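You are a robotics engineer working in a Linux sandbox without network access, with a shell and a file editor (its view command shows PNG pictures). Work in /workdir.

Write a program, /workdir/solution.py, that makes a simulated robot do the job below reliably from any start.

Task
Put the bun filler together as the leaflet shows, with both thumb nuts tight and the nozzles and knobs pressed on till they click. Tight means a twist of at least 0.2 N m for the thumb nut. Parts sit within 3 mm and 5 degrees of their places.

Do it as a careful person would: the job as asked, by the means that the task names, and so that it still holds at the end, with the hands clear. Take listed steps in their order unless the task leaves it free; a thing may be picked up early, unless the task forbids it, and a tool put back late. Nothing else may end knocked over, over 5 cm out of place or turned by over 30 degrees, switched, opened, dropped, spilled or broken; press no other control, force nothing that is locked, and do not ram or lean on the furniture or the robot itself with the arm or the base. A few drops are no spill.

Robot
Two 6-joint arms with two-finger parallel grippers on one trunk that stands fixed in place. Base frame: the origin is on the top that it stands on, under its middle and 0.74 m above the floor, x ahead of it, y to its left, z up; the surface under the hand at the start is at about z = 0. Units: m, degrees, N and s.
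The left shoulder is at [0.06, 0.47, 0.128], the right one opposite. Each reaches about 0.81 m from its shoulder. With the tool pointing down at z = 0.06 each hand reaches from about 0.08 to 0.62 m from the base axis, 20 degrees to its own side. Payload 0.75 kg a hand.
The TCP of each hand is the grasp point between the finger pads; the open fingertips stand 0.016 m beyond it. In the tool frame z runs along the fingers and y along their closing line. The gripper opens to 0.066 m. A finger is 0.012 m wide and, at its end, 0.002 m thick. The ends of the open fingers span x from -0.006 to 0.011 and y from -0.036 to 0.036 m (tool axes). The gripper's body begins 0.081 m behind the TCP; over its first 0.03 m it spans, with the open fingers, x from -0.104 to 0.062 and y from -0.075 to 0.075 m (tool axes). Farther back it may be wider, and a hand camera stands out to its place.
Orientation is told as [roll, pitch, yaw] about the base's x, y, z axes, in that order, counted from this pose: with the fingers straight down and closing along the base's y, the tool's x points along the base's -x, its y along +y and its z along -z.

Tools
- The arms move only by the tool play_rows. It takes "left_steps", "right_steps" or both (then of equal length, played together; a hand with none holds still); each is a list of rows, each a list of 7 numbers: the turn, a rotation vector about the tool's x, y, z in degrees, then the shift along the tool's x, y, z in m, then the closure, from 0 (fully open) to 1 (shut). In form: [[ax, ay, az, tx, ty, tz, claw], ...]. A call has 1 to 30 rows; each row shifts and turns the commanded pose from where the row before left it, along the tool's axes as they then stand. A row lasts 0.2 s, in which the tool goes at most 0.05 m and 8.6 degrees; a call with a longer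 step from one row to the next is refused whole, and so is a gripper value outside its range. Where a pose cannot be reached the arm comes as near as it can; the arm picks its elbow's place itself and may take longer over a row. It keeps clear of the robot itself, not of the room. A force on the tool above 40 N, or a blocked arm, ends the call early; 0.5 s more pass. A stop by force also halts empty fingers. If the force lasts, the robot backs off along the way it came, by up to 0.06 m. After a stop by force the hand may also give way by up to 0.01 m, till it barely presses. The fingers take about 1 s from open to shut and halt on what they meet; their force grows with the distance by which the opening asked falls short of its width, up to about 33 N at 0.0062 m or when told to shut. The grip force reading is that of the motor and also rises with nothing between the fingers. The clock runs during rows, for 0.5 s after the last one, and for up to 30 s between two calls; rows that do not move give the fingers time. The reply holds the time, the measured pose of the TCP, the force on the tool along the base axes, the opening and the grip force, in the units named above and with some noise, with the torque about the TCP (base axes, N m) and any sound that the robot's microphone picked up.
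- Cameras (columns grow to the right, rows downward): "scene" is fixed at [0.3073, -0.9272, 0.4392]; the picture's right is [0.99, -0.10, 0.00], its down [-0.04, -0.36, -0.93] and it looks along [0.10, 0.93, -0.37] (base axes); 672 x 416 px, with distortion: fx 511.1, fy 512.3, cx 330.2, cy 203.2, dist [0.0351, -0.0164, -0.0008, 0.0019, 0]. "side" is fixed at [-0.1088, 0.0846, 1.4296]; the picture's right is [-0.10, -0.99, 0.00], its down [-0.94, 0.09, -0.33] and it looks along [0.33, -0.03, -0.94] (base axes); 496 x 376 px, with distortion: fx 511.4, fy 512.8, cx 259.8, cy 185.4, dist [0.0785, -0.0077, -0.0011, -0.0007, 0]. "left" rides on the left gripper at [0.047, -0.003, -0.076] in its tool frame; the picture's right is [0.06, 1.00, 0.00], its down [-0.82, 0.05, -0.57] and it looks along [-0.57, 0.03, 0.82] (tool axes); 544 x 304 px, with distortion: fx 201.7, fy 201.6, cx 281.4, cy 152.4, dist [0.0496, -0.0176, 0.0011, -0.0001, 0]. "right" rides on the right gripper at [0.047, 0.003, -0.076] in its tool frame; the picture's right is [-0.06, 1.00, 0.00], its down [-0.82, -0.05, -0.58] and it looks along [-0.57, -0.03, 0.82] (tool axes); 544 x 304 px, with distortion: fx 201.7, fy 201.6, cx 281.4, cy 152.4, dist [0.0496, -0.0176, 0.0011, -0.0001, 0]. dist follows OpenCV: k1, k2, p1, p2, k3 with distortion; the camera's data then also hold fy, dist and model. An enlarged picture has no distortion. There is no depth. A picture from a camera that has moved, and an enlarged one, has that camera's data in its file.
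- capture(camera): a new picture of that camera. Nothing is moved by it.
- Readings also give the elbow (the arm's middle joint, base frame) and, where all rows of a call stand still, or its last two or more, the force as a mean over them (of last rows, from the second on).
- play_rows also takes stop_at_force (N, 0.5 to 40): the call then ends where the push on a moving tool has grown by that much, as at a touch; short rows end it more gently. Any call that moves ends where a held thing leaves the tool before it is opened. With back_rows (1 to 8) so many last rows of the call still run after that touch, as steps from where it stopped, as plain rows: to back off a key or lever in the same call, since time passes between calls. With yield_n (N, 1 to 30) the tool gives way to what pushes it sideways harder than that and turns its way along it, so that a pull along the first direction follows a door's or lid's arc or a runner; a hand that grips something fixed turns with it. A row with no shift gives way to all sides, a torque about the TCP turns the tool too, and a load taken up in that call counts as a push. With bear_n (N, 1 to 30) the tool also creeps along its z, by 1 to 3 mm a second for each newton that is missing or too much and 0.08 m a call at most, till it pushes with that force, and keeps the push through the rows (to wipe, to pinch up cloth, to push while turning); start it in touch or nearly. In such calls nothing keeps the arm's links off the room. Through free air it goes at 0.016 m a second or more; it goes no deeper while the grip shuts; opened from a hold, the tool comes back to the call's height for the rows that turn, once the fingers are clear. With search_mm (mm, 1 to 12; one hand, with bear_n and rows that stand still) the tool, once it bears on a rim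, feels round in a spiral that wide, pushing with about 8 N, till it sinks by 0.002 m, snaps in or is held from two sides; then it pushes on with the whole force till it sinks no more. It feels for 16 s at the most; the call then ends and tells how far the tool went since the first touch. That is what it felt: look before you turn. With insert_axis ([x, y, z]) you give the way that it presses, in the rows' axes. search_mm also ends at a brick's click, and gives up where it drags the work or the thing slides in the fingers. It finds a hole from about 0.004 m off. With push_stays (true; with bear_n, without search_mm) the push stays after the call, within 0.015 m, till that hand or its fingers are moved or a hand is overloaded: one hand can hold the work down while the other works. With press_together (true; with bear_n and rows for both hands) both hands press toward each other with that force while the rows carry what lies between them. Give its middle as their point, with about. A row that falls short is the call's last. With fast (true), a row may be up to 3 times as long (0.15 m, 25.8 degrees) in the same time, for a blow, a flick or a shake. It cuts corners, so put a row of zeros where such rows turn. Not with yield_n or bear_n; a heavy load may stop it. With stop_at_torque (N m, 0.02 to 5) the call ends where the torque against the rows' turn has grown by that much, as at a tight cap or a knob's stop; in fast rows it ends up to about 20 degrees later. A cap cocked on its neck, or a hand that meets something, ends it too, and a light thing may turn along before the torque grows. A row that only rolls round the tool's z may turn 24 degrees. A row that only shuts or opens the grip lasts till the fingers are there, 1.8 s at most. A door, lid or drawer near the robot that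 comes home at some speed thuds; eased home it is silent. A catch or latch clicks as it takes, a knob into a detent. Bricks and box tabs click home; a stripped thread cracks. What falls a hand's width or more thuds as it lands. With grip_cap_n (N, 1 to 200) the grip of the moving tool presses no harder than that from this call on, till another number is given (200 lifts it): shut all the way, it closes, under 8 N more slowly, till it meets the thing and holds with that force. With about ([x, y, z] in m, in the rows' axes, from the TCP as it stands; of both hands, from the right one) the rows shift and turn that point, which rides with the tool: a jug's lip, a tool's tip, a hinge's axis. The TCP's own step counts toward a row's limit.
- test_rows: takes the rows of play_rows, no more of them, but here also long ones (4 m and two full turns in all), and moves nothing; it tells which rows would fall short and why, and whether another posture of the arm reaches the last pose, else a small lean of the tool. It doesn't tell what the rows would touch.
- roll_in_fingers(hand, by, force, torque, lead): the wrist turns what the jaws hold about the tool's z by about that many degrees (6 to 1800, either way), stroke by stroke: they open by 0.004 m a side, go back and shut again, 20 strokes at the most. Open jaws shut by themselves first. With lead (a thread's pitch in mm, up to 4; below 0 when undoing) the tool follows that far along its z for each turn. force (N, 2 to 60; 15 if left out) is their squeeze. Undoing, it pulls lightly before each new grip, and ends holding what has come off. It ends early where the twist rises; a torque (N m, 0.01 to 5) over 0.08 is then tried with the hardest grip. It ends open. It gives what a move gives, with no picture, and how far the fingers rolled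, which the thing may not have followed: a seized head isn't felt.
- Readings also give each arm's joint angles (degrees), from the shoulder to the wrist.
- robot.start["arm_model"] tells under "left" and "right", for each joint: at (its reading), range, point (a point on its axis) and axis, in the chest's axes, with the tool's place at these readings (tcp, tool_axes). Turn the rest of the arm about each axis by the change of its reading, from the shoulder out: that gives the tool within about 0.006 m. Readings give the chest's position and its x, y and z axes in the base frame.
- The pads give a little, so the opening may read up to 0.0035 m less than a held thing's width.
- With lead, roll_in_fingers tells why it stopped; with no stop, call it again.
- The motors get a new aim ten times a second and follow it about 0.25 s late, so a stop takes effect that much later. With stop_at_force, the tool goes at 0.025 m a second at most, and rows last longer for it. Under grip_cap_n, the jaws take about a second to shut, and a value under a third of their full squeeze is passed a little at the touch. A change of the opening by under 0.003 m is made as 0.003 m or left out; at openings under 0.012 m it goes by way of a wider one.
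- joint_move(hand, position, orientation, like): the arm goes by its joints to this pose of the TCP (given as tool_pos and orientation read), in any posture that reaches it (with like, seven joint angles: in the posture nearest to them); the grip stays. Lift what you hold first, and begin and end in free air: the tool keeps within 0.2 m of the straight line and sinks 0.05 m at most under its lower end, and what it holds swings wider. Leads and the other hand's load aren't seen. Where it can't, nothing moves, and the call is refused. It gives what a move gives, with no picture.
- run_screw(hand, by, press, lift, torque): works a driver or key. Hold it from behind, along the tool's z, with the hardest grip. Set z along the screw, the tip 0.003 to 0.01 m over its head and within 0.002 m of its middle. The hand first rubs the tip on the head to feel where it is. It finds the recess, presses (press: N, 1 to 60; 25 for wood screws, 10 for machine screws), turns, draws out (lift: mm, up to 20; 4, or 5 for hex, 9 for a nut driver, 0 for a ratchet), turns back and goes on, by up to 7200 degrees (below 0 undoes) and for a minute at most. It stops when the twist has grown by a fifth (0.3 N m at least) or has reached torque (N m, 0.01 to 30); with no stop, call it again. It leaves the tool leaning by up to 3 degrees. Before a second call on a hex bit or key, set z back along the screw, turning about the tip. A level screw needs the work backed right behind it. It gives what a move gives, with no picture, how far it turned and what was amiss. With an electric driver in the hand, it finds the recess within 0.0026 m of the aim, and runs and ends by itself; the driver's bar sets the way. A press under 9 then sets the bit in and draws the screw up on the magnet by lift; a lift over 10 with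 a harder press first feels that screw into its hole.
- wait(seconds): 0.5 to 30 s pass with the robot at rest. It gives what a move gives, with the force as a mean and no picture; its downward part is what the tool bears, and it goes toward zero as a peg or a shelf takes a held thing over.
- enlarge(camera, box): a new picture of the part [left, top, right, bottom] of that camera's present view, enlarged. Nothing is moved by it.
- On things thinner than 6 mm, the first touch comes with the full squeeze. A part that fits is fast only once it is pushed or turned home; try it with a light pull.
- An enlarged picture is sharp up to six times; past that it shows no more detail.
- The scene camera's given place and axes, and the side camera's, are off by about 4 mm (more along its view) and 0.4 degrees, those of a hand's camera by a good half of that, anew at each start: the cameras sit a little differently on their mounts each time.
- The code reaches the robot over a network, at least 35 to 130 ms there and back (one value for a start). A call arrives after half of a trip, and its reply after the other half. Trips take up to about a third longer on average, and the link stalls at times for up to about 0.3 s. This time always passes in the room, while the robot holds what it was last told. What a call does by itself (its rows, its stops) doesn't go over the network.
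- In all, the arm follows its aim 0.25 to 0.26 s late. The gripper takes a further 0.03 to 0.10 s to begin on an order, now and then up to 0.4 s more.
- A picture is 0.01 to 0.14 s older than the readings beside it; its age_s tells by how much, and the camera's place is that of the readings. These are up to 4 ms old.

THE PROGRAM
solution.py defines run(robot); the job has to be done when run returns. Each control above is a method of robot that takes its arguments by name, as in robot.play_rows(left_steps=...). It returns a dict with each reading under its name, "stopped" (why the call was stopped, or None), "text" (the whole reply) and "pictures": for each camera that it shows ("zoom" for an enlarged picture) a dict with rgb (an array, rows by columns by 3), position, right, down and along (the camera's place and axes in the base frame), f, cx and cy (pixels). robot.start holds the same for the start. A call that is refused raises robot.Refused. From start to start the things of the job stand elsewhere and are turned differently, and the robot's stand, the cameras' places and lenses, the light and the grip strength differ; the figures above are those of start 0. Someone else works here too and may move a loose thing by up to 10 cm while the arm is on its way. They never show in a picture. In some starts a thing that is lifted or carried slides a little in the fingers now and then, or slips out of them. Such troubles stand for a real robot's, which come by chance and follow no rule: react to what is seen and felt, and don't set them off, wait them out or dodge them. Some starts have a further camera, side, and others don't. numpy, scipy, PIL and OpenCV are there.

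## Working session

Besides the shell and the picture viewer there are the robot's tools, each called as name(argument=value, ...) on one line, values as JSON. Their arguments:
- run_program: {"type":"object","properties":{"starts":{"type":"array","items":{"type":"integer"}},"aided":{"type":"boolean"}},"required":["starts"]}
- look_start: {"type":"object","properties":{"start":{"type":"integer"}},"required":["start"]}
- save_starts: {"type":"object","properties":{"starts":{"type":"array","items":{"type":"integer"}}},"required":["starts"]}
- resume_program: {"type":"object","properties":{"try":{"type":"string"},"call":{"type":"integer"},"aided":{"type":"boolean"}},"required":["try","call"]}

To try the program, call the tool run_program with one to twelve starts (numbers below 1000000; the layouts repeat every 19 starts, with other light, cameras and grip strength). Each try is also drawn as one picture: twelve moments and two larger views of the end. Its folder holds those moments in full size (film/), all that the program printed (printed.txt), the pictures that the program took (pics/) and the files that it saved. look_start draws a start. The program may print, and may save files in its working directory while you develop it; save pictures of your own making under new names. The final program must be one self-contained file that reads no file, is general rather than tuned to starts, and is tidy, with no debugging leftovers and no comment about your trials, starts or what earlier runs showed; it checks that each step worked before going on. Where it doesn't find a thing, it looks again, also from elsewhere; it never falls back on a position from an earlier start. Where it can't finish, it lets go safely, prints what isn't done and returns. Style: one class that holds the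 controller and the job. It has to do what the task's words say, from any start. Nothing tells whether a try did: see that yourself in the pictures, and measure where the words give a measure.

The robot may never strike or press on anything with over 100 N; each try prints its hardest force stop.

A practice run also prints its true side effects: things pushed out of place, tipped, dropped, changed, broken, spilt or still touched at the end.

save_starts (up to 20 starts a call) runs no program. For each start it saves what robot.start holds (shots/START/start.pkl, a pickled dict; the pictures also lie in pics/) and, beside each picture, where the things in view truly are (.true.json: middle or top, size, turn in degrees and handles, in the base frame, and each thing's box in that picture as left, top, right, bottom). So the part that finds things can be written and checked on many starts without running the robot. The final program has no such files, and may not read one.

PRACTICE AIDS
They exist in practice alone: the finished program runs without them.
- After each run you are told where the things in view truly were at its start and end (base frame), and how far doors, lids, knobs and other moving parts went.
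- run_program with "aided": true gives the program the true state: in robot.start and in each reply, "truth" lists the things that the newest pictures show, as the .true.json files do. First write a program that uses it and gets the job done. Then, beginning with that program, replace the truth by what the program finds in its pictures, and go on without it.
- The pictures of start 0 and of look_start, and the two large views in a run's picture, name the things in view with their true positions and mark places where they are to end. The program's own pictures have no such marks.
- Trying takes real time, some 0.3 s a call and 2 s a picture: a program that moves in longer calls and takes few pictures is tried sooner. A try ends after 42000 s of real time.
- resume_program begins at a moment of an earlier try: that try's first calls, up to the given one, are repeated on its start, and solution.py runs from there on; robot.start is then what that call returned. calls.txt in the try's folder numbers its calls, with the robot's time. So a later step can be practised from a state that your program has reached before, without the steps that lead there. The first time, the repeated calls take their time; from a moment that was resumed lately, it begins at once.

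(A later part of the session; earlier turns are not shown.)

run_program(starts=[0], aided=true)

```text
start 0: the program ran to its end; ended at 108 s after 69 calls; force stops 0; side effects: none; picture: runs/027_start0/film.png
truly, at the start (base frame, m): filler base middle [0.404, 0.005, 0.076], turned -90.0 degrees; inlet valve middle [0.282, 0.111, 0.011], turned -2.0 degrees; outlet valve middle [0.475, -0.188, 0.011], turned 172.0 degrees; pump barrel middle [0.193, 0.233, 0.035], turned -137.0 degrees; piston middle [0.638, -0.284, 0.044], turned 81.0 degrees; rod guide middle [0.47, -0.263, 0.008], turned 119.0 degrees; inlet valve middle [0.323, -0.285, 0.011], turned 68.0 degrees; outlet valve middle [0.444, -0.332, 0.011], turned -169.0 degrees; pump barrel middle [0.245, 0.395, 0.035], turned -36.0 degrees; piston middle [0.156, -0.262, 0.044], turned -156.0 degrees; rod guide middle [0.513, -0.074, 0.008], turned -97.0 degrees; clamp plate middle [0.17, 0.075, 0.005], turned 67.0 degrees; push bar middle [0.381, 0.266, 0.007], turned -153.0 degrees; hopper lid middle [0.585, 0.338, 0.018], turned 109.0 degrees; thumb nut middle [0.34, -0.228, 0.011], turned 26.0 degrees; nozzle middle [0.169, -0.168, 0.018], turned 114.0 degrees
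truly, at the end (base frame, m): filler base middle [0.404, 0.005, 0.076], turned -90.0 degrees; inlet valve middle [0.282, 0.111, 0.011], turned -2.0 degrees; outlet valve middle [0.475, -0.188, 0.011], turned 172.0 degrees; pump barrel middle [0.193, 0.233, 0.035], turned -137.0 degrees; piston middle [0.638, -0.284, 0.044], turned 81.0 degrees; rod guide middle [0.47, -0.263, 0.008], turned 119.0 degrees; inlet valve middle [0.323, -0.285, 0.011], turned 68.0 degrees; outlet valve middle [0.444, -0.332, 0.011], turned -169.0 degrees; pump barrel middle [0.245, 0.395, 0.035], turned -36.0 degrees; piston middle [0.156, -0.262, 0.044], turned -156.0 degrees; rod guide middle [0.513, -0.074, 0.008], turned -97.0 degrees; clamp plate middle [0.17, 0.075, 0.005], turned 67.0 degrees; push bar middle [0.381, 0.266, 0.007], turned -153.0 degrees; hopper lid middle [0.585, 0.338, 0.018], turned 109.0 degrees; thumb nut middle [0.34, -0.228, 0.011], turned 26.0 degrees; nozzle middle [0.169, -0.168, 0.018], turned 114.0 degrees
```

```bash
cd /workdir && ls && ls src dev && wc -l src/* && cat lg && ./lg 027 | head -80
```

```text
__pycache__
dev
lg
mont.py
pics
runs
shots
solution.py
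src
start0
v
dev:
__pycache__
base_fit.pkl
base_fit2.pkl
base_p.pkl
bundle.py
bundle2.py
core.py
dbg.py
exp1.py
exp2.py
exp3.py
exp4.py
harness.py
kin.py
obs.pkl
obs2.pkl
plot.py
shapes0.py
shapes1.py
simple.py
t1.py
t10.py
t11.py
t12.py
t13.py
t14.py
t15.py
t16.py
t17.py
t18.py
t19.py
t2.py
t20.py
t21.py
t22.py
t23.py
t24.py
t25.py
t26.py
t27.py
t28.py
t3.py
t4.py
t5.py
t6.py
t7.py
t8.py
t9.py
vis.py

src:
a_geometry.py
b_parts.py
build.sh
c_vision.py
d_motion.py
e_looking.py
f_searching.py
g_planning.py
h_handling.py
  328 src/a_geometry.py
  106 src/b_parts.py
    2 src/build.sh
  235 src/c_vision.py
  210 src/d_motion.py
  140 src/e_looking.py
   86 src/f_searching.py
   97 src/g_planning.py
  157 src/h_handling.py
 1361 total
#!/bin/bash
d=$(ls -d /workdir/runs/$1* | head -1); cat $d/log.txt | tr -s ' ' | sed 's/\[ /[/g; s/ \]/]/g'
[69 108s] base [407.98 6.77 0. 0. 0. -89.64] [549.33 -22.62 0. 0. 0. -0.39]
[69 108s] Traceback (most recent call last):
 File "solution.py", line 6, in run
 s.get_bearings(); s.log('base',show(s.base),show(s.leaflet)); s.search(looks=10); s.log('missing',[k.name for k in s.missing()])
 ~~~~~~~~^^^^^^^^^^
 File "/workdir/dev/core.py", line 1057, in search
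 for q in self.viewpoints(hand, cells[aim], 0.33, (-20, 0, 25))[::2]]
 ~~~~~~~~~~~~~~~^^^^^^^^^^^^^^^^^^^^^^^^^^^^^^^^^^^^^^
 File "/workdir/dev/core.py", line 912, in viewpoints
 q = q[self.clearance(hand, q, hand_points(FULL_OPENING)) > margin]
 ~~~~~~~~~~~~~~^^^^^^^^^^^^^^^^^^^^^^^^^^^^^^^^^^^^
 File "/workdir/dev/core.py", line 827, in clearance
 return np.min([self.gaps(cloud, without).min(1), cloud[:, points[:, Z] < -0.04, Z].min(1),
 ~~~~~~~~~^^^^^^^^^^^^^^^^
 File "/workdir/dev/core.py", line 808, in gaps
 low, high = cloud.reshape(-1, 3).min(0) - far, cloud.reshape(-1, 3).max(0) + far
 ~~~~~~~~~~~~~~~~~~~~~~~~^^^
 return umr_minimum(a, axis, None, out, keepdims, initial, where)
ValueError: zero-size array to reduction operation minimum which has no identity

[69 108s] checkpoint survey
```

```bash
cd /workdir && cat src/a_geometry.py src/b_parts.py
```

```text
"""Puts the bun filler together with two arms and their hand cameras.

Every part is a geometric model whose outline is fitted to the edges in a picture.  The filler's
base is the calibration target for the arms, and each part is lined up with its seat by measuring
both of them in the same picture.  Lengths are in metres unless a table says millimetres.
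"""
from types import SimpleNamespace as Record

import cv2
import numpy as np
from scipy.sparse.csgraph import dijkstra
from scipy.spatial import ConvexHull, cKDTree
from scipy.spatial.transform import Rotation

MM = 0.001
DEG = np.pi / 180
X, Y, Z = range(3)
HANDS = ("left", "right")


# ---------------------------------------------------------------- poses (4 x 4, may be stacked)

def pose(axes=np.eye(3), place=(0, 0, 0)):
    axes, place = np.asarray(axes, float), np.asarray(place, float)
    T = np.zeros(np.broadcast_shapes(axes.shape[:-2], place.shape[:-1]) + (4, 4))
    T[..., :3, :3], T[..., :3, 3], T[..., 3, 3] = axes, place, 1
    return T


def shift(x, y, z):
    return pose(place=np.stack(np.broadcast_arrays(x, y, z), -1))


def spin(axis, angle):
    i, j = (axis + 1) % 3, (axis + 2) % 3
    T = np.tile(np.eye(4), np.shape(angle) + (1, 1))
    T[..., i, i] = T[..., j, j] = np.cos(angle)
    T[..., j, i], T[..., i, j] = np.sin(angle), -np.sin(angle)
    return T


def inverse(T):
    axes = np.swapaxes(T[..., :3, :3], -1, -2)
    return pose(axes, -(axes @ T[..., :3, 3:])[..., 0])


def moved(T, points):
    return points @ np.swapaxes(T[..., :3, :3], -1, -2) + T[..., None, :3, 3]


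def twist(x):
    """The pose of a shift and a rotation vector."""
    x = np.asarray(x, float)
    return pose(Rotation.from_rotvec(x[..., 3:]).as_matrix(), x[..., :3])


def untwist(T):
    return np.concatenate([T[..., :3, 3], Rotation.from_matrix(T[..., :3, :3]).as_rotvec()], -1)


def adjoint(T):
    """Carries a small twist from the frame T into the frame that T is given in."""
    axes = T[:3, :3]
    return np.block([[axes, np.cross(T[:3, 3], axes.T).T], [np.zeros((3, 3)), axes]])


def doubt(millimetres, degrees, frame=np.eye(4)):
    """Covariance of a pose that is uncertain by so much along and about the axes of frame."""
    root = adjoint(frame) * np.r_[np.ones(3) * millimetres * MM, np.ones(3) * degrees * DEG]
    return root @ root.T


def length(v):
    return np.linalg.norm(v, axis=-1)


def unit(v):
    return v / np.maximum(length(v), 1e-12)[..., None]


def heading(T):
    return np.arctan2(T[Y, X], T[X, X])


def lift(height):
    return shift(0, 0, height)


def grid(low, high, step):
    """Points on the table between two corners."""
    x, y = np.meshgrid(*(np.arange(a, b, step) for a, b in zip(low, high)))
    return np.c_[x.ravel(), y.ravel(), 0 * x.ravel()]


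# ---------------------------------------------------------------- the arms

SHOULDER = {"left": np.array([0.06, 0.47, 0.128]), "right": np.array([0.06, -0.47, 0.128])}
UPPER_ARM, FOREARM, HAND_LENGTH, ELBOW_BEND = 0.30585, 0.3, 0.1997, 11.227 * DEG
JOINT_LOW = np.array([-150, -95, 22, -110, 12, -168]) * DEG
JOINT_HIGH = np.array([150, 66, 168, 110, 121, 168]) * DEG
JOINT_STIFFNESS = np.array([43, 265, 227, 10.4, 37, 10.4])
DOWN = spin(Y, np.pi)


def arm_frames(hand, q):
    """The elbow, the wrist and the tool at these joint angles."""
    q = np.moveaxis(np.asarray(q), -1, 0)
    elbow = (pose(place=SHOULDER[hand]) @ spin(Z, q[0]) @ spin(Y, q[1] + ELBOW_BEND)
             @ shift(0, 0, UPPER_ARM) @ spin(Y, q[2] - ELBOW_BEND))
    wrist = elbow @ shift(0, 0, FOREARM) @ spin(Z, q[3]) @ spin(Y, q[4])
    return elbow, wrist, wrist @ spin(Z, q[5]) @ shift(0, 0, HAND_LENGTH)


def tool_at(hand, q):
    return arm_frames(hand, q)[2]


def joints_for(hand, T):
    """Joint angles for a tool pose; out of reach, those of the stretched arm."""
    w = T[..., :3, 3] - T[..., :3, Z] * HAND_LENGTH - SHOULDER[hand]
    waist = np.arctan2(w[..., Y], w[..., X])
    cosine = ((w * w).sum(-1) - UPPER_ARM ** 2 - FOREARM ** 2) / (2 * UPPER_ARM * FOREARM)
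    bend = np.arccos(np.clip(cosine, -1, 1))
    lean = (np.arctan2(length(w[..., :2]), w[..., Z])
            - np.arctan2(FOREARM * np.sin(bend), UPPER_ARM + FOREARM * np.cos(bend)))
    M = spin(Y, -lean - bend) @ spin(Z, -waist) @ T
    return np.stack([waist, lean - ELBOW_BEND, bend + ELBOW_BEND,
                     np.arctan2(M[..., Y, Z], M[..., X, Z]), np.arccos(np.clip(M[..., Z, Z], -1, 1)),
                     np.arctan2(M[..., Z, Y], -M[..., Z, X])], -1)


def joint_room(q):
    """How far the tightest joint is from the end of its usable range."""
    return np.minimum(q - JOINT_LOW, JOINT_HIGH - q).min(-1)


def joint_lag(hand, q, direction):
    """How far gravity and friction leave each joint from its command after it moved that way."""
    wrist = arm_frames(hand, q)[1]
    reach = length(wrist[..., :2, 3] - SHOULDER[hand][:2])[..., None]
    sag = np.array([0, 0, 0.15, 0, 0, 0]) + reach * np.array([0, 2.1, 0, 0, 0, 0])
    friction = np.array([0.09, 0.3, 0.36, 0.15, 0.22, 0.13]) + reach * np.array([0, 1.65, 0, 0, 0, 0])
    return (sag - friction * direction) * DEG


def joint_give(hand, q, point):
    """How far each joint's command has to run ahead for the tool's point to push down with 1 N."""
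    heights = tool_at(hand, q + 1e-4 * np.eye(7, 6))[:, Z] @ np.r_[point, 1]
    return (heights[6] - heights[:6]) / 1e-4 / JOINT_STIFFNESS


# ---------------------------------------------------------------- shapes
#
# A shape has edges(eye) -> points, tangents, normals and weights of the edges that show from the
# eye; hides(eye, points); distance(points); and skin, points spread over its surface.

def solid(skin, **methods):
    box = np.stack(np.meshgrid(*np.c_[skin.min(0), skin.max(0)]), -1).reshape(-1, 3)
    return Record(skin=skin, box=box, **methods)


def lathe(profile, at=(0, 0, 0), step=1.5):
    """A body of revolution; profile is (radius, height) in mm, up its outside and back down."""
    at, rz, step = np.array(at) * MM, np.array(profile, float) * MM, step * MM
    run = np.diff(rz, axis=0)
    size = length(run)
    normal = np.c_[run[:, 1], -run[:, 0]] / size[:, None]
    closed = np.allclose(rz[0], rz[-1])
    radius, low, high = rz[:, 0].max(), rz[:, 1].min(), rz[:, 1].max()

    def circle(r, z, count):
        angle = (np.arange(count) + 0.37) * 2 * np.pi / count
        return np.c_[r * np.cos(angle), r * np.sin(angle), np.full(count, z)]

    rims = []
    for i, (r, z) in enumerate(rz[:-1] if closed else rz):
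        a, b = (i - 1) % len(run) if closed else max(i - 1, 0), min(i, len(run) - 1)
        if r > 0:
            count = int(np.clip(2 * np.pi * r / step, 16, 90))
            sharp = min(size[a], size[b]) > 1.6 * MM and (a == b or normal[a] @ normal[b] < 0.9)
            convex = a != b and normal[a, 0] * normal[b, 1] > normal[a, 1] * normal[b, 0]
            rims.append((circle(r, z, count), np.cross((0, 0, 1), circle(1, 0, count)),
                         circle(*normal[a], count), circle(*normal[b], count),
                         np.full(count, 0.6 * sharp), np.full(count, 1.0 * convex)))
    rim, tangent, before, after, crease, ridge = map(np.concatenate, zip(*rims))
    walls = np.flatnonzero((normal[:, 0] > 0.2) & (size > 2 * MM))
    side = np.concatenate([np.linspace(0, 1, n, endpoint=False) + 0.5 / n + i
                           for i in walls for n in [int(np.clip(size[i] / step, 2, 30))]])
    side_normal = normal[side.astype(int)]
    side = rz[side.astype(int)] + run[side.astype(int)] * (side % 1)[:, None]
    drums = np.array([(rz[i:i + 2, 0].max(), rz[i:i + 2, 1].mean(), run[i, 1] / 2)
                      for i in np.flatnonzero(run[:, 1] > 1.1 * MM)])

    def edges(eye):
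        eye = eye - at
        one, other = ((eye - rim) * before).sum(1) > 0, ((eye - rim) * after).sum(1) > 0
        found = [(rim, tangent, unit(before + after), np.where(one & other, crease, ridge * (one | other)))]
        (r, z), (nr, nz) = side.T, side_normal.T
        cosine = (r - nz * (eye[Z] - z) / nr) / (length(eye[:2]) + 1e-9)
        for sign in (1, -1):
            angle = np.arctan2(eye[Y], eye[X]) + sign * np.arccos(np.clip(cosine, -1, 1))
            c, s = np.cos(angle), np.sin(angle)
            found.append((np.c_[r * c, r * s, z], np.c_[-nz * c, -nz * s, nr],
                          np.c_[nr * c, nr * s, nz], 1.0 * (np.abs(cosine) < 1)))
        points, *rest = map(np.concatenate, zip(*found))
        return points + at, *rest

    def hides(eye, points):
        rays, eye = points - eye, eye - at
        middle = np.array([0, 0, (low + high) / 2]) - eye
        nearest = rays * np.clip(rays @ middle / (rays * rays).sum(1), 0, 1)[:, None]
        hidden = length(nearest - middle) < np.hypot(radius, (high - low) / 2) + MM
        rays = rays[hidden]
        (r0, z0), dr, dz = rz[:-1].T, run[:, 0], np.where(run[:, 1] == 0, 1e-6, run[:, 1])
        m0, m1 = r0 * dz + dr * (eye[Z] - z0), dr * rays[:, 2:]
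        a = dz ** 2 * (rays[:, :2] ** 2).sum(1)[:, None] - m1 * m1 + 1e-30
        b = dz ** 2 * (rays[:, :2] @ eye[:2])[:, None] - m0 * m1
        square = b * b - a * (dz ** 2 * (eye[:2] @ eye[:2]) - m0 * m0)
        t = (np.sqrt(np.maximum(square, 0)) * np.array([-1, 1])[:, None, None] - b) / a
        u = (eye[Z] + t * rays[:, 2:] - z0) / dz
        hidden[hidden] = ((square >= 0) & (t > 0) & (t < 1) & (u >= 0) & (u <= 1)).any((0, 2))
        return hidden

    def distance(points):
        out = length(points[..., :2] - at[:2])[..., None] - drums[:, 0]
        up = np.abs(points[..., 2:] - at[Z] - drums[:, 1]) - drums[:, 2]
        outside = np.hypot(np.maximum(out, 0), np.maximum(up, 0))
        return (outside + np.minimum(np.maximum(out, up), 0)).min(-1)

    pitch = 3 * step
    skin = [circle(r, z, max(int(2 * np.pi * r / pitch), 6)) for i in range(len(run))
            for n in [int(size[i] / pitch) + 1] for r, z in rz[i] + run[i] * (np.arange(n)[:, None] + 0.5) / n]
    return solid(np.vstack(skin) + at, edges=edges, hides=hides, distance=distance)


def slab(size, at=(0, 0, 0), holes=(), step=2.5, rounding=0):
    """A box standing on at, with upright holes (x, radius) along its middle; all in mm."""
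    half, holes, rounding = np.array(size) * MM / 2, np.array(holes).reshape(-1, 2) * MM, rounding * MM
    middle, axes = np.array(at) * MM + (0, 0, half[Z]), np.eye(3)
    lines = []
    for i, j, k in ((X, Y, Z), (Y, Z, X), (Z, X, Y)):
        count = int(np.clip(size[i] / step, 2, 90))
        along = axes[i] * half[i] * (2 * np.arange(count)[:, None] + 1 - count) / count
        for a in (axes[j], -axes[j]):
            for b in (axes[k], -axes[k]):
                lines.append(np.broadcast_arrays(along + (a + b) * half, axes[i], a, b))
    for x, r in holes:
        angle = np.linspace(0, 2 * np.pi, int(np.clip(4 * r / MM, 16, 60)), endpoint=False)
        out = np.c_[np.cos(angle), np.sin(angle), 0 * angle]
        for b in (axes[Z], -axes[Z]):
            lines.append(np.broadcast_arrays(r * out + b * half + (x, 0, 0), np.cross(b, out), -out, b))
    rim, tangent, before, after = map(np.concatenate, zip(*lines))
    rim = rim + middle

    def edges(eye):
        one, other = ((eye - rim) * before).sum(1), ((eye - rim) * after).sum(1)
        both = (one > 0) & (other > 0)
        grazing = np.abs(other)[:, None] * before + np.abs(one)[:, None] * after
        normal = unit(np.where(both[:, None], before + after, grazing))
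        weight = np.where(both, 0.12 if rounding else 0.4, (one > 0) | (other > 0))
        return rim + rounding * (normal - before - after), tangent, normal, weight

    def hides(eye, points):
        rays, eye, core = points - eye + 1e-12, eye - middle, half - rounding / 3
        a, b = (-core - eye) / rays, (core - eye) / rays
        enter, leave = np.minimum(a, b).max(1), np.minimum(np.maximum(a, b).min(1), 1)
        hidden = (enter < leave) & (leave > 0)
        for x, r in holes:
            hidden &= np.any([length(eye[:2] + t[:, None] * rays[:, :2] - (x, 0)) > r for t in (enter, leave)], 0)
        return hidden

    def distance(points):
        out = np.abs(points - middle) - half
        return length(np.maximum(out, 0)) + np.minimum(out.max(-1), 0)

    grid = [np.linspace(-h, h, int(h / step / MM / 1.5) + 2) for h in half]
    skin = np.stack(np.meshgrid(*grid), -1).reshape(-1, 3)
    keep = np.isclose(np.abs(skin), half).any(1)
    for x, r in holes:
        keep &= length(skin[:, :2] - (x, 0)) > r
    return solid(skin[keep] + middle, edges=edges, hides=hides, distance=distance)


def hull(corners, margin=1.0):
    """A convex body (mm) that only hides things and takes up room."""
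    corners = np.array(corners, float) * MM
    body = ConvexHull(corners)
    planes = np.unique(body.equations.round(6), axis=0)
    normal, offset = planes[:, :3], planes[:, 3]

    def hides(eye, points):
        slope, gap = (points - eye) @ normal.T + 1e-12, margin * MM - offset - normal @ eye
        enter = np.where(slope < 0, gap / slope, 0).max(1)
        return enter < np.where(slope > 0, gap / slope, 1).min(1).clip(max=1)

    def distance(points):
        return (points @ normal.T + offset).max(-1)

    weights = np.array([(i, j, 12 - i - j) for i in range(13) for j in range(13 - i)]) / 12
    cloud = np.vstack([corners[body.vertices], (weights @ corners[body.simplices]).reshape(-1, 3)])
    skin = []
    while len(cloud):
        skin.append(cloud[0])
        cloud = cloud[length(cloud - cloud[0]) > 3 * MM + 0.14 * length(cloud[0])]
    return solid(np.array(skin), hides=hides, distance=distance)


def placed(shape, T):
    """A shape as one of several that are fitted to a picture together."""
    back, axes = inverse(T), T[:3, :3].T

    def edges(eye):
        points, tangents, normals, weights = shape.edges(moved(back, eye[None])[0])
        return moved(T, points), tangents @ axes, normals @ axes, weights

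    def hides(eye, points):
        return shape.hides(moved(back, eye[None])[0], moved(back, points))

    return Record(edges=edges, hides=hides)


def wires(*lines):
    """Straight edges (mm) that always show."""
    ends = np.array(lines) * MM
    run = ends[:, 1] - ends[:, 0]
    points = (ends[:, 0] + run * np.linspace(0.1, 0.9, 14)[:, None, None]).reshape(-1, 3)
    found = points, np.tile(unit(run), (14, 1)), 0 * points, np.ones(len(points))
    return Record(edges=lambda eye: found, hides=lambda eye, points: np.zeros(len(points), bool))


# ---------------------------------------------------------------- the gripper (tool frame, mm)

FULL_OPENING = 0.066
GRIP = shift(3.3 * MM, 0, 12 * MM)
FINGER = hull([(8.4, y, 15.9) for y in (0, 1.5)] + [(-1.4, y, 15.6) for y in (0, 1.5)]
              + [(29, 6, -46), (29, 23, -48), (24, 7, -59), (24, 26, -59), (-23, 6, -50), (-23, 24, -50)]
              + [(x, y, -72) for x in (-22, 20) for y in (8, 26)])
OPEN_FINGERTIPS = [wires(*[[(x, side * (33 + y), z) for x, y, z in line] for side in (1, -1) for line in (
    ((8.4, 0, 15.9), (-1.4, 0, 15.6)), ((-1.4, 0, 15.6), (-8.97, 1.9, -8)), ((8.4, 2.18, 15.9), (13.89, 10, -8)))])]
GRIPPER_BODY = np.vstack([hull([(x, y, z) for x in xs for y in ys for z in zs]).skin for xs, ys, zs in (
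    ((-32, 32), (-75, 75), (-76, -100)), ((32, 62), (-10, 10), (-68, -95)),
    ((-105, -32), (-23, 23), (-83, -135)), ((-32, 32), (-32, 32), (-100, -215)))])
STANDS = ([lathe([(115, 0), (115, 25), (75, 25), (75, 190), (0, 190)], (60, y, 0), 9) for y in (470, -470)]
          + [lathe([(48, 0), (48, 90), (32, 90), (32, 220), (0, 220)], step=9)])


def finger_poses(opening):
    return [shift(0, side * opening / 2, 0) @ np.diag([1, side, 1, 1]) for side in (1, -1)]


def hand_points(opening):
    return np.vstack([moved(T, FINGER.skin) for T in finger_poses(opening)] + [GRIPPER_BODY])


# ---------------------------------------------------------------- the filler (mm)

DECK = 36
INLETS = [(34, 17.5), (88, 17.5)]
OUTLETS = [(34, -38.5), (88, -38.5)]
STUDS = [(-24, 17.5), (146, 17.5)]
HOPPER = (-111.4, 5.4)
BASE = ([slab((328, 123.1, 32), (0.2, 0, 4), step=4, rounding=1.5)]
        + [lathe([(13.2, 0), (13.2, 7.2), (11.25, 7.2), (11.25, 0)], (*at, DECK)) for at in INLETS + OUTLETS]
        + [lathe([(11.45, 0), (11.45, 7.2), (3.6, 7.2), (3.6, 31), (2.9, 32), (0, 32)], (*at, DECK)) for at in STUDS]
        + [lathe([(20, 0), (20, 8), (49.7, 40), (49.7, 115.2), (47.4, 115.2), (47.4, 42), (0, 8)],
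                 (*HOPPER, DECK), step=3)])
BASE_FEATURES = np.array([(x, y, DECK) for x in (-40, 165) for y in (-62, 62)]) * MM

TABLE = (0.03, -0.56), (0.72, 0.58)
CLUTTER_HEIGHT = 0.11
LEAFLET_LEAN = spin(Y, -60 * DEG)
LEAFLET_BOARD = [slab((300, 420, 3), (150, 0, -3), step=6)]
LEAFLET_ROOM = [hull([(x, y, z) for x, z in ((0, 0), (150, 262), (188, 0)) for y in (-212, 212)], 4)]


def kind(name, colour, shape, grip, width, rests=(0, 90, 180), turned=True, scope=1, top=None):
    """A kind of part.

    It is gripped grip mm above its foot, where it is width mm wide, and it can rest on a table with
    its axis leaning by so many degrees.  A scope over 1 asks for a less enlarged picture.  A part
    that may sit tight has a top: the opening and the height at which fingertips can press on it.
    """
    leans = spin(Y, np.array(rests) * DEG)
    middle = shape.box.mean(0)
    stances = pose(place=-moved(leans, middle[None])[:, 0] * (1, 1, 0)) @ leans
    return Record(name=name, colour=colour, shapes=[shape], skin=shape.skin, grip=grip * MM, width=width * MM,
                  turned=turned, height=2 * middle[Z], frame=middle + (shape.box - middle) * scope,
                  top=top and np.array(top) * MM,
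                  stances=lift(-moved(stances, shape.skin)[..., Z].min(1)) @ stances,
                  holds=lift(grip * MM) @ spin(Y, -np.arange(-170, 181, 10) * DEG) @ DOWN @ inverse(GRIP))


VALVE = lathe([(0, 0), (9.4, 0), (9.9, 0.5), (9.9, 8), (5.9, 8), (5.9, 21), (4.9, 22), (0, 22)], step=1)
KINDS = {k.name: k for k in (
    kind("inlet valve", "red", VALVE, 16, 11.8, (0, 107, 180), top=(0, 22)),
    kind("outlet valve", "blue", VALVE, 16, 11.8, (0, 107, 180), top=(0, 22)),
    kind("barrel", "grey", lathe([(14.4, 0), (23, 0), (23, 7), (18.5, 7), (18.5, 69), (17.5, 70), (14.4, 70),
                                  (14.4, 0)]), 52, 37, (0, 94.2, 180)),
    kind("clamp plate", "green", slab((200, 56, 9), holes=[(-85, 5), (-27, 19.5), (27, 19.5), (85, 5)]),
         6.5, 56, (0,), turned=False),
    kind("thumb nut", "yellow", lathe([(4.25, 0), (10, 0), (10, 8.3), (13.6, 8.3), (13.6, 20.7), (12.5, 22),
                                       (4.25, 22), (4.25, 0)], step=1), 16, 27.6, scope=3),
    kind("piston", "grey", lathe([(0, 0), (13.9, 0), (13.9, 12.5), (7, 12.5), (7, 63.5), (4, 63.5), (4, 87),
                                  (3, 88), (0, 88)]), 55, 14, (0, 97.6), top=(0, 88)),
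    kind("rod guide", "yellow", lathe([(7.5, 0), (13.7, 0), (13.7, 6), (18.4, 6), (18.4, 16), (7.5, 16),
                                       (7.5, 0)]), 12, 36.8, top=(23, 16)),
    kind("push bar", "black", slab((100, 26, 14), holes=[(-27, 5), (27, 5)]), 8, 26, (0,), turned=False),
    kind("knob", "red", lathe([(0, 0), (10.4, 0), (10.4, 14.7), (7, 18), (0, 18)], step=1), 9.5, 20.8, top=(0, 18)),
    kind("nozzle", "grey", lathe([(0, 24), (14.3, 24), (14.3, 0), (17.9, 0), (17.9, 27), (5.9, 35), (3.4, 35),
                                  (2.9, 68), (0, 68)]), 16, 35.8, (0, 90, 110.3), top=(14, 34)),
    kind("lid", "grey", lathe([(0, 0), (47, 0), (47, 7.5), (52, 7.5), (52, 11), (10.5, 11), (11.9, 33.6),
                               (10, 36), (0, 36)], step=2.5), 23, 22.6, (0,), top=(0, 36)),
)}


def steps(name, places, height, gate, over=0, finish="set", mate=None):
    """Steps of the leaflet, in mm above the table: the part's foot ends at height, has a narrow
    fit to find at gate and has to be brought in above over.  The mate is the part that it meets."""
    return [Record(kind=KINDS[name], seat=shift(x * MM, y * MM, height * MM), finish=finish, mate=mate,
                   gate=(gate - height) * MM, over=(max(over, gate) - height) * MM) for x, y in places]


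MIDDLE = [tuple(np.mean(INLETS, 0))]
STEPS = (steps("inlet valve", INLETS, DECK, 44) + steps("outlet valve", OUTLETS, DECK, 44)
         + steps("barrel", INLETS, DECK, 44, 58)
         + steps("clamp plate", MIDDLE, 43, 106, mate="barrel")
         + steps("thumb nut", STUDS, 52, 68, finish="screw")
         + steps("piston", INLETS, 64, 106, mate="barrel")
         + steps("rod guide", INLETS, 100, 127.5, 152, mate="piston")
         + steps("push bar", MIDDLE, 127.5, 152, mate="piston")
         + steps("knob", INLETS, 141.5, 152, finish="click", mate="piston")
         + steps("nozzle", OUTLETS, DECK, 44, 58, finish="click")
         + steps("lid", [HOPPER], 143.5, 151))
THREAD_PITCH, THREAD_LENGTH, TIGHT = 1.5 * MM, 8.5 * MM, 0.3
```

```bash
cd /workdir && cat src/c_vision.py
```

```text
# ---------------------------------------------------------------- seeing
#
# A view is a camera's pose, its tiles (enlarged pictures) and the bodies, as (shapes, pose),
# that may stand in its way.

HUES = {"red": 358, "yellow": 46, "green": 142, "blue": 216}


def tile_of(picture, white):
    rgb = cv2.GaussianBlur((picture["rgb"] / white).astype(np.float32), (0, 0), 0.7)
    gain = 1 / (32 * (cv2.blur(rgb.mean(2), (25, 25))[..., None] + 30))
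    gx, gy = (cv2.Scharr(rgb, cv2.CV_32F, *order) * gain for order in ((1, 0), (0, 1)))
    return Record(rgb=rgb, gx=gx, gy=gy, f=float(picture["f"]), size=np.array(rgb.shape[1::-1]),
                  centre=np.array([picture["cx"], picture["cy"]]) - 0.5,
                  noise=1.5 * float(np.median(np.abs(gx[::3, ::3]))), maps={})


def white_of(picture):
    """The colour cast of a camera that sees mostly grey things."""
    rgb = picture["rgb"].reshape(-1, 3)[::7] + 1.0
    rgb = rgb[rgb.sum(1) > np.median(rgb.sum(1))]
    return np.median(rgb / rgb.mean(1, keepdims=True), 0)


def camera_pose(picture):
    u, _, v = np.linalg.svd(np.c_[picture["right"], picture["down"], picture["along"]])
    return pose(u @ v, picture["position"])


def pixels(tile, points):
    """Where points, given in the camera's frame, fall in the tile, and whether they do."""
    uv = points[..., :2] / np.maximum(points[..., 2:], 1e-3) * tile.f + tile.centre
    return uv, ((uv > 2) & (uv < tile.size - 3)).all(-1) & (points[..., Z] > 0.02)


def in_sight(eye, points, bodies):
    free = np.ones(len(points), bool)
    for shapes, T in bodies:
        back = inverse(T)
        local_eye, local = moved(back, eye[None])[0], moved(back, points)
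        for shape in shapes:
            free[free] = ~shape.hides(local_eye, local[free])
    return free


def outline(view, shapes, T, bodies=()):
    """Points, tangents and weights, in the body's frame, of the edges that the view shows."""
    eye = (inverse(T) @ view.pose)[:3, 3]
    points, tangents, normals, weights = map(np.concatenate, zip(*(shape.edges(eye) for shape in shapes)))
    keep = weights > 0
    lifted = points[keep] + 0.15 * MM * normals[keep] + 0.3 * MM * unit(eye - points[keep])
    keep[keep] = in_sight(view.pose[:3, 3], moved(T, lifted), [*view.bodies, (shapes, T), *bodies])
    return points[keep], tangents[keep], weights[keep]


def edge_map(tile, slack):
    """For eight directions, how well an edge of that direction shows within slack pixels."""
    if slack not in tile.maps:
        xx, yy, xy = (cv2.GaussianBlur(a.sum(2), (0, 0), 0.8)
                      for a in (tile.gx * tile.gx, tile.gy * tile.gy, tile.gx * tile.gy))
        c, s = xx - yy, 2 * xy
        power = np.hypot(c, s) + 1e-12
        strength = power / (power + 6 * np.median(power[::3, ::3]))
        disc = cv2.getStructuringElement(cv2.MORPH_ELLIPSE, (2 * slack + 1,) * 2)
        layers = []
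        for angle in np.arange(8, dtype=np.float32) * np.float32(np.pi / 4):
            agreeing = strength * np.maximum((c * np.cos(angle) + s * np.sin(angle)) / power, 0) ** 2
            layers.append(cv2.GaussianBlur(cv2.dilate(agreeing, disc), (0, 0), 0.5 + slack / 2))
        tile.maps[slack] = np.array(layers) - 0.6 * np.roll(layers, 4, 0)
    return tile.maps[slack]


def match(view, tile, slack, poses, edges, most=120):
    """How well an outline agrees with the picture at each of many poses."""
    points, tangents, weights = (a[::len(a) // most + 1].astype(np.float32) for a in edges)
    relative = (inverse(view.pose) @ poses).astype(np.float32)
    points, tangents = moved(relative, points), tangents @ np.swapaxes(relative[:, :3, :3], 1, 2)
    uv, inside = pixels(tile, points)
    along = tangents[..., :2] * points[..., 2:] - points[..., :2] * tangents[..., 2:]
    layer = np.round(np.arctan2(along[..., X], -along[..., Y]) * 8 / np.pi).astype(int) % 8
    uv = np.where(inside[..., None], uv + 0.5, 0).astype(int)
    scores = np.where(inside, edge_map(tile, slack)[layer, uv[..., Y], uv[..., X]], 0.1)
    return scores @ weights / (weights.sum() + 1e-9)


def probe(view, tile, T, edges, reach):
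    """The picture's edges that cross each outline point's normal within reach pixels."""
    points, tangents, weights = edges
    relative = inverse(view.pose) @ T
    seen = moved(relative, points)
    uv, keep = pixels(tile, seen)
    along = pixels(tile, moved(relative, points + 1e-4 * tangents))[0] - uv
    keep &= length(along) * seen[:, Z] > 0.2e-4 * tile.f
    if not keep.any():
        return None
    uv, along = uv[keep], unit(along[keep])
    across = np.c_[-along[:, Y], along[:, X]]
    steps = np.arange(-reach - 1, reach + 2)
    rakes = [((uv + side * along)[:, None] + steps[:, None] * across[:, None]).astype(np.float32)
             for side in (-1.3, 0, 1.3)]
    gx, gy = (sum(cv2.remap(g, rake, None, cv2.INTER_LINEAR) for rake in rakes) / 5.2 for g in (tile.gx, tile.gy))
    slope, skew = (length(gx * d[:, X, None, None] + gy * d[:, Y, None, None]) for d in (across, along))
    left, middle, right = slope[:, :-2], slope[:, 1:-1], slope[:, 2:]
    power = np.maximum(middle - 1.3 * skew[:, 1:-1] - 0.8 * tile.noise, 0) ** 2
    trust = ((middle > left) & (middle >= right)) * power / (power + (2 * tile.noise + 0.002) ** 2)
    trust *= 0.7 + 0.3 * middle / (middle.max(1, keepdims=True) + 1e-9)
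    offset = steps[1:-1] + (0.5 * (right - left) / np.maximum(2 * middle - left - right, 1e-9)).clip(-1, 1)
    best = np.argsort(-trust, 1)[:, :4]
    return Record(view=view, tile=tile, points=points[keep], weights=weights[keep], across=across,
                  found=(uv * across).sum(1)[:, None] + np.take_along_axis(offset, best, 1),
                  trust=np.take_along_axis(trust, best, 1))


def fit(view, shapes, guess, spread, bodies=(), start=None, reaches=(8, 4, 3)):
    """Fits a body, expected at guess with covariance spread, to the view's edges.

    Returns its pose, the information that the picture gave, the share of its outline that was
    found (quality) and how much outline there was to look for (extent).
    """
    T, prior = guess if start is None else start, np.linalg.inv(spread)
    for reach in reaches:
        edges = outline(view, shapes, T, bodies)
        probes = [p for tile in view.tiles for p in [probe(view, tile, T, edges, reach)] if p]
        if not probes:
            return Record(pose=guess, information=np.zeros((6, 6)), quality=0, extent=0, probes=[])
        for blur in np.geomspace(reach / 2, max(reach / 5, 0.7), 6):
            relative = inverse(view.pose) @ T
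            information, pull = np.zeros((6, 6)), np.zeros(6)
            for p in probes:
                seen = moved(relative, p.points)
                miss = p.found - (pixels(p.tile, seen)[0] * p.across).sum(1)[:, None]
                share = p.trust * np.exp(-0.5 * (miss / blur) ** 2)
                p.hit, total = share.max(1), share.sum(1)
                weight = p.weights * total / (total + 0.25) / (2 * blur) ** 2
                depth = np.maximum(seen[:, 2:], 0.02)
                rate = np.c_[p.across, -(p.across * seen[:, :2] / depth).sum(1)] * p.tile.f / depth
                rate = rate @ relative[:3, :3]
                rate = np.c_[rate, np.cross(p.points, rate)]
                information += rate.T @ (rate * weight[:, None])
                pull += rate.T @ (weight * (share * miss).sum(1) / (total + 1e-12))
            T = T @ twist(np.linalg.solve(information + prior, pull - prior @ untwist(inverse(guess) @ T)))
    extent = sum(p.weights.sum() for p in probes)
    return Record(pose=T, information=information, extent=extent, probes=probes,
                  quality=sum(p.weights @ p.hit for p in probes) / (extent + 4))


def seek(view, shapes, guess, spread, bodies=(), slacks=(5, 2)):
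    """Like fit, for a body that may be many pixels from where it is expected."""
    random, root = np.random.default_rng(0), np.linalg.cholesky(spread)
    tile, starts = view.tiles[0], [guess]
    for number, slack in enumerate(slacks):
        kept = []
        for start in starts:
            edges = outline(view, shapes, start, bodies)
            trials = start @ twist(random.normal(size=(1500 // len(starts), 6)) @ root.T * 0.3 ** number)
            kept += list(trials[np.argsort(-match(view, tile, slack, trials, edges))[:4 // len(starts)]])
        starts = kept
    fits = [fit(view, shapes, guess, spread, bodies, start) for start in [guess] + starts]
    return max(fits, key=lambda found: found.quality)


def sweep(view, shapes, stances, spots, slack):
    """For each stance, the score and the pose of its best match on one of the spots."""
    found = []
    for stance in stances:
        edges = outline(Record(pose=view.pose, bodies=[]), shapes, pose(place=spots.mean(0)) @ stance)
        trials = pose(place=spots) @ stance
        scores = match(view, view.tiles[0], slack, trials, edges, 70)
        found.append((scores.max(), trials[scores.argmax()]))
    return sorted(found, key=lambda option: -option[0])


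def tint(tile, colour):
    """Where the tile shows that colour."""
    if colour not in tile.maps:
        hue, saturation, value = cv2.split(cv2.cvtColor(tile.rgb, cv2.COLOR_RGB2HSV))
        if colour in HUES:
            shown = (np.abs((hue - HUES[colour] + 180) % 360 - 180) < 22) & (saturation > 0.33) & (value > 12)
        else:
            shown = saturation < 0.33
            shown &= value < 0.62 * np.percentile(value, 70) if colour == "black" else True
        tile.maps[colour] = shown.astype(np.float32)
    return tile.maps[colour]


def sample(view, tile, image, points):
    """The image's values where it shows the points, and whether it does."""
    uv, inside = pixels(tile, moved(inverse(view.pose), points))
    uv = np.where(inside[:, None], uv + 0.5, 0).astype(int)
    return image[uv[:, Y], uv[:, X]] * inside, inside


def colour_share(view, kind, T, bodies=()):
    """How much of what can be seen of a part at T has its colour."""
    eye, points = view.pose[:3, 3], moved(T, kind.skin)
    points = points[in_sight(eye, points + 0.5 * MM * unit(eye - points), [*view.bodies, (kind.shapes, T), *bodies])]
    shown, inside = sample(view, view.tiles[-1], tint(view.tiles[-1], kind.colour), points)
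    return shown.sum() / max(inside.sum(), 1)


def guesses(view, kind, spots, bodies):
    """Poses, with their scores, at which a wide view may show a part of that kind resting on a spot."""
    tile, found = view.tiles[0], []
    busy = cv2.blur((length(np.dstack([tile.gx, tile.gy])) > 6 * tile.noise + 0.02).astype(np.float32), (15, 15))
    promise = np.minimum(busy / 0.1, cv2.blur(tint(tile, kind.colour), (7, 7)) / 0.4)
    for stance in kind.stances:
        middles = spots + (stance @ lift(kind.height / 2))[:3, 3]
        likely = sample(view, tile, promise, middles)[0] >= 1
        likely[likely] = in_sight(view.pose[:3, 3], middles[likely], bodies)
        turns = np.arange(0, 180, 6) if not kind.turned else np.arange(0, 360, 15) if stance[Z, Z] ** 2 < 0.9 else [0]
        patches = np.floor(spots[likely, :2] / 0.05) @ (1, 1000)
        for patch in np.unique(patches):
            score, T = sweep(view, kind.shapes, spin(Z, np.array(turns) * DEG) @ stance,
                             spots[likely][patches == patch], 1)[0]
            found.append(Record(kind=kind, pose=T, score=score, stance=stance[Z, Z]))
    return found


def table_doubt(kind, T, millimetres):
    """Covariance of a part that rests on the table about so many mm from T."""
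    round_from_above = kind.turned and abs(T[Z, Z]) > 0.9
    level = inverse(T) @ pose(place=(T @ lift(kind.height / 2))[:3, 3])
    return doubt((millimetres, millimetres, 1.5), (0.5, 0.5, 0.05 if round_from_above else millimetres), level)


def at_rest(kind, T):
    """The resting pose nearest to T that has the part's grip in the same place."""
    stance = kind.stances[np.abs(kind.stances[:, Z, Z] - T[Z, Z]).argmin()]
    if not kind.turned:
        stance = spin(Z, heading(T)) @ stance
    elif abs(stance[Z, Z]) < 0.9:
        stance = spin(Z, np.arctan2(T[Y, Z], T[X, Z])) @ stance
    return pose(stance[:3, :3], (T @ lift(kind.grip))[:3, 3]) @ lift(-kind.grip)
```

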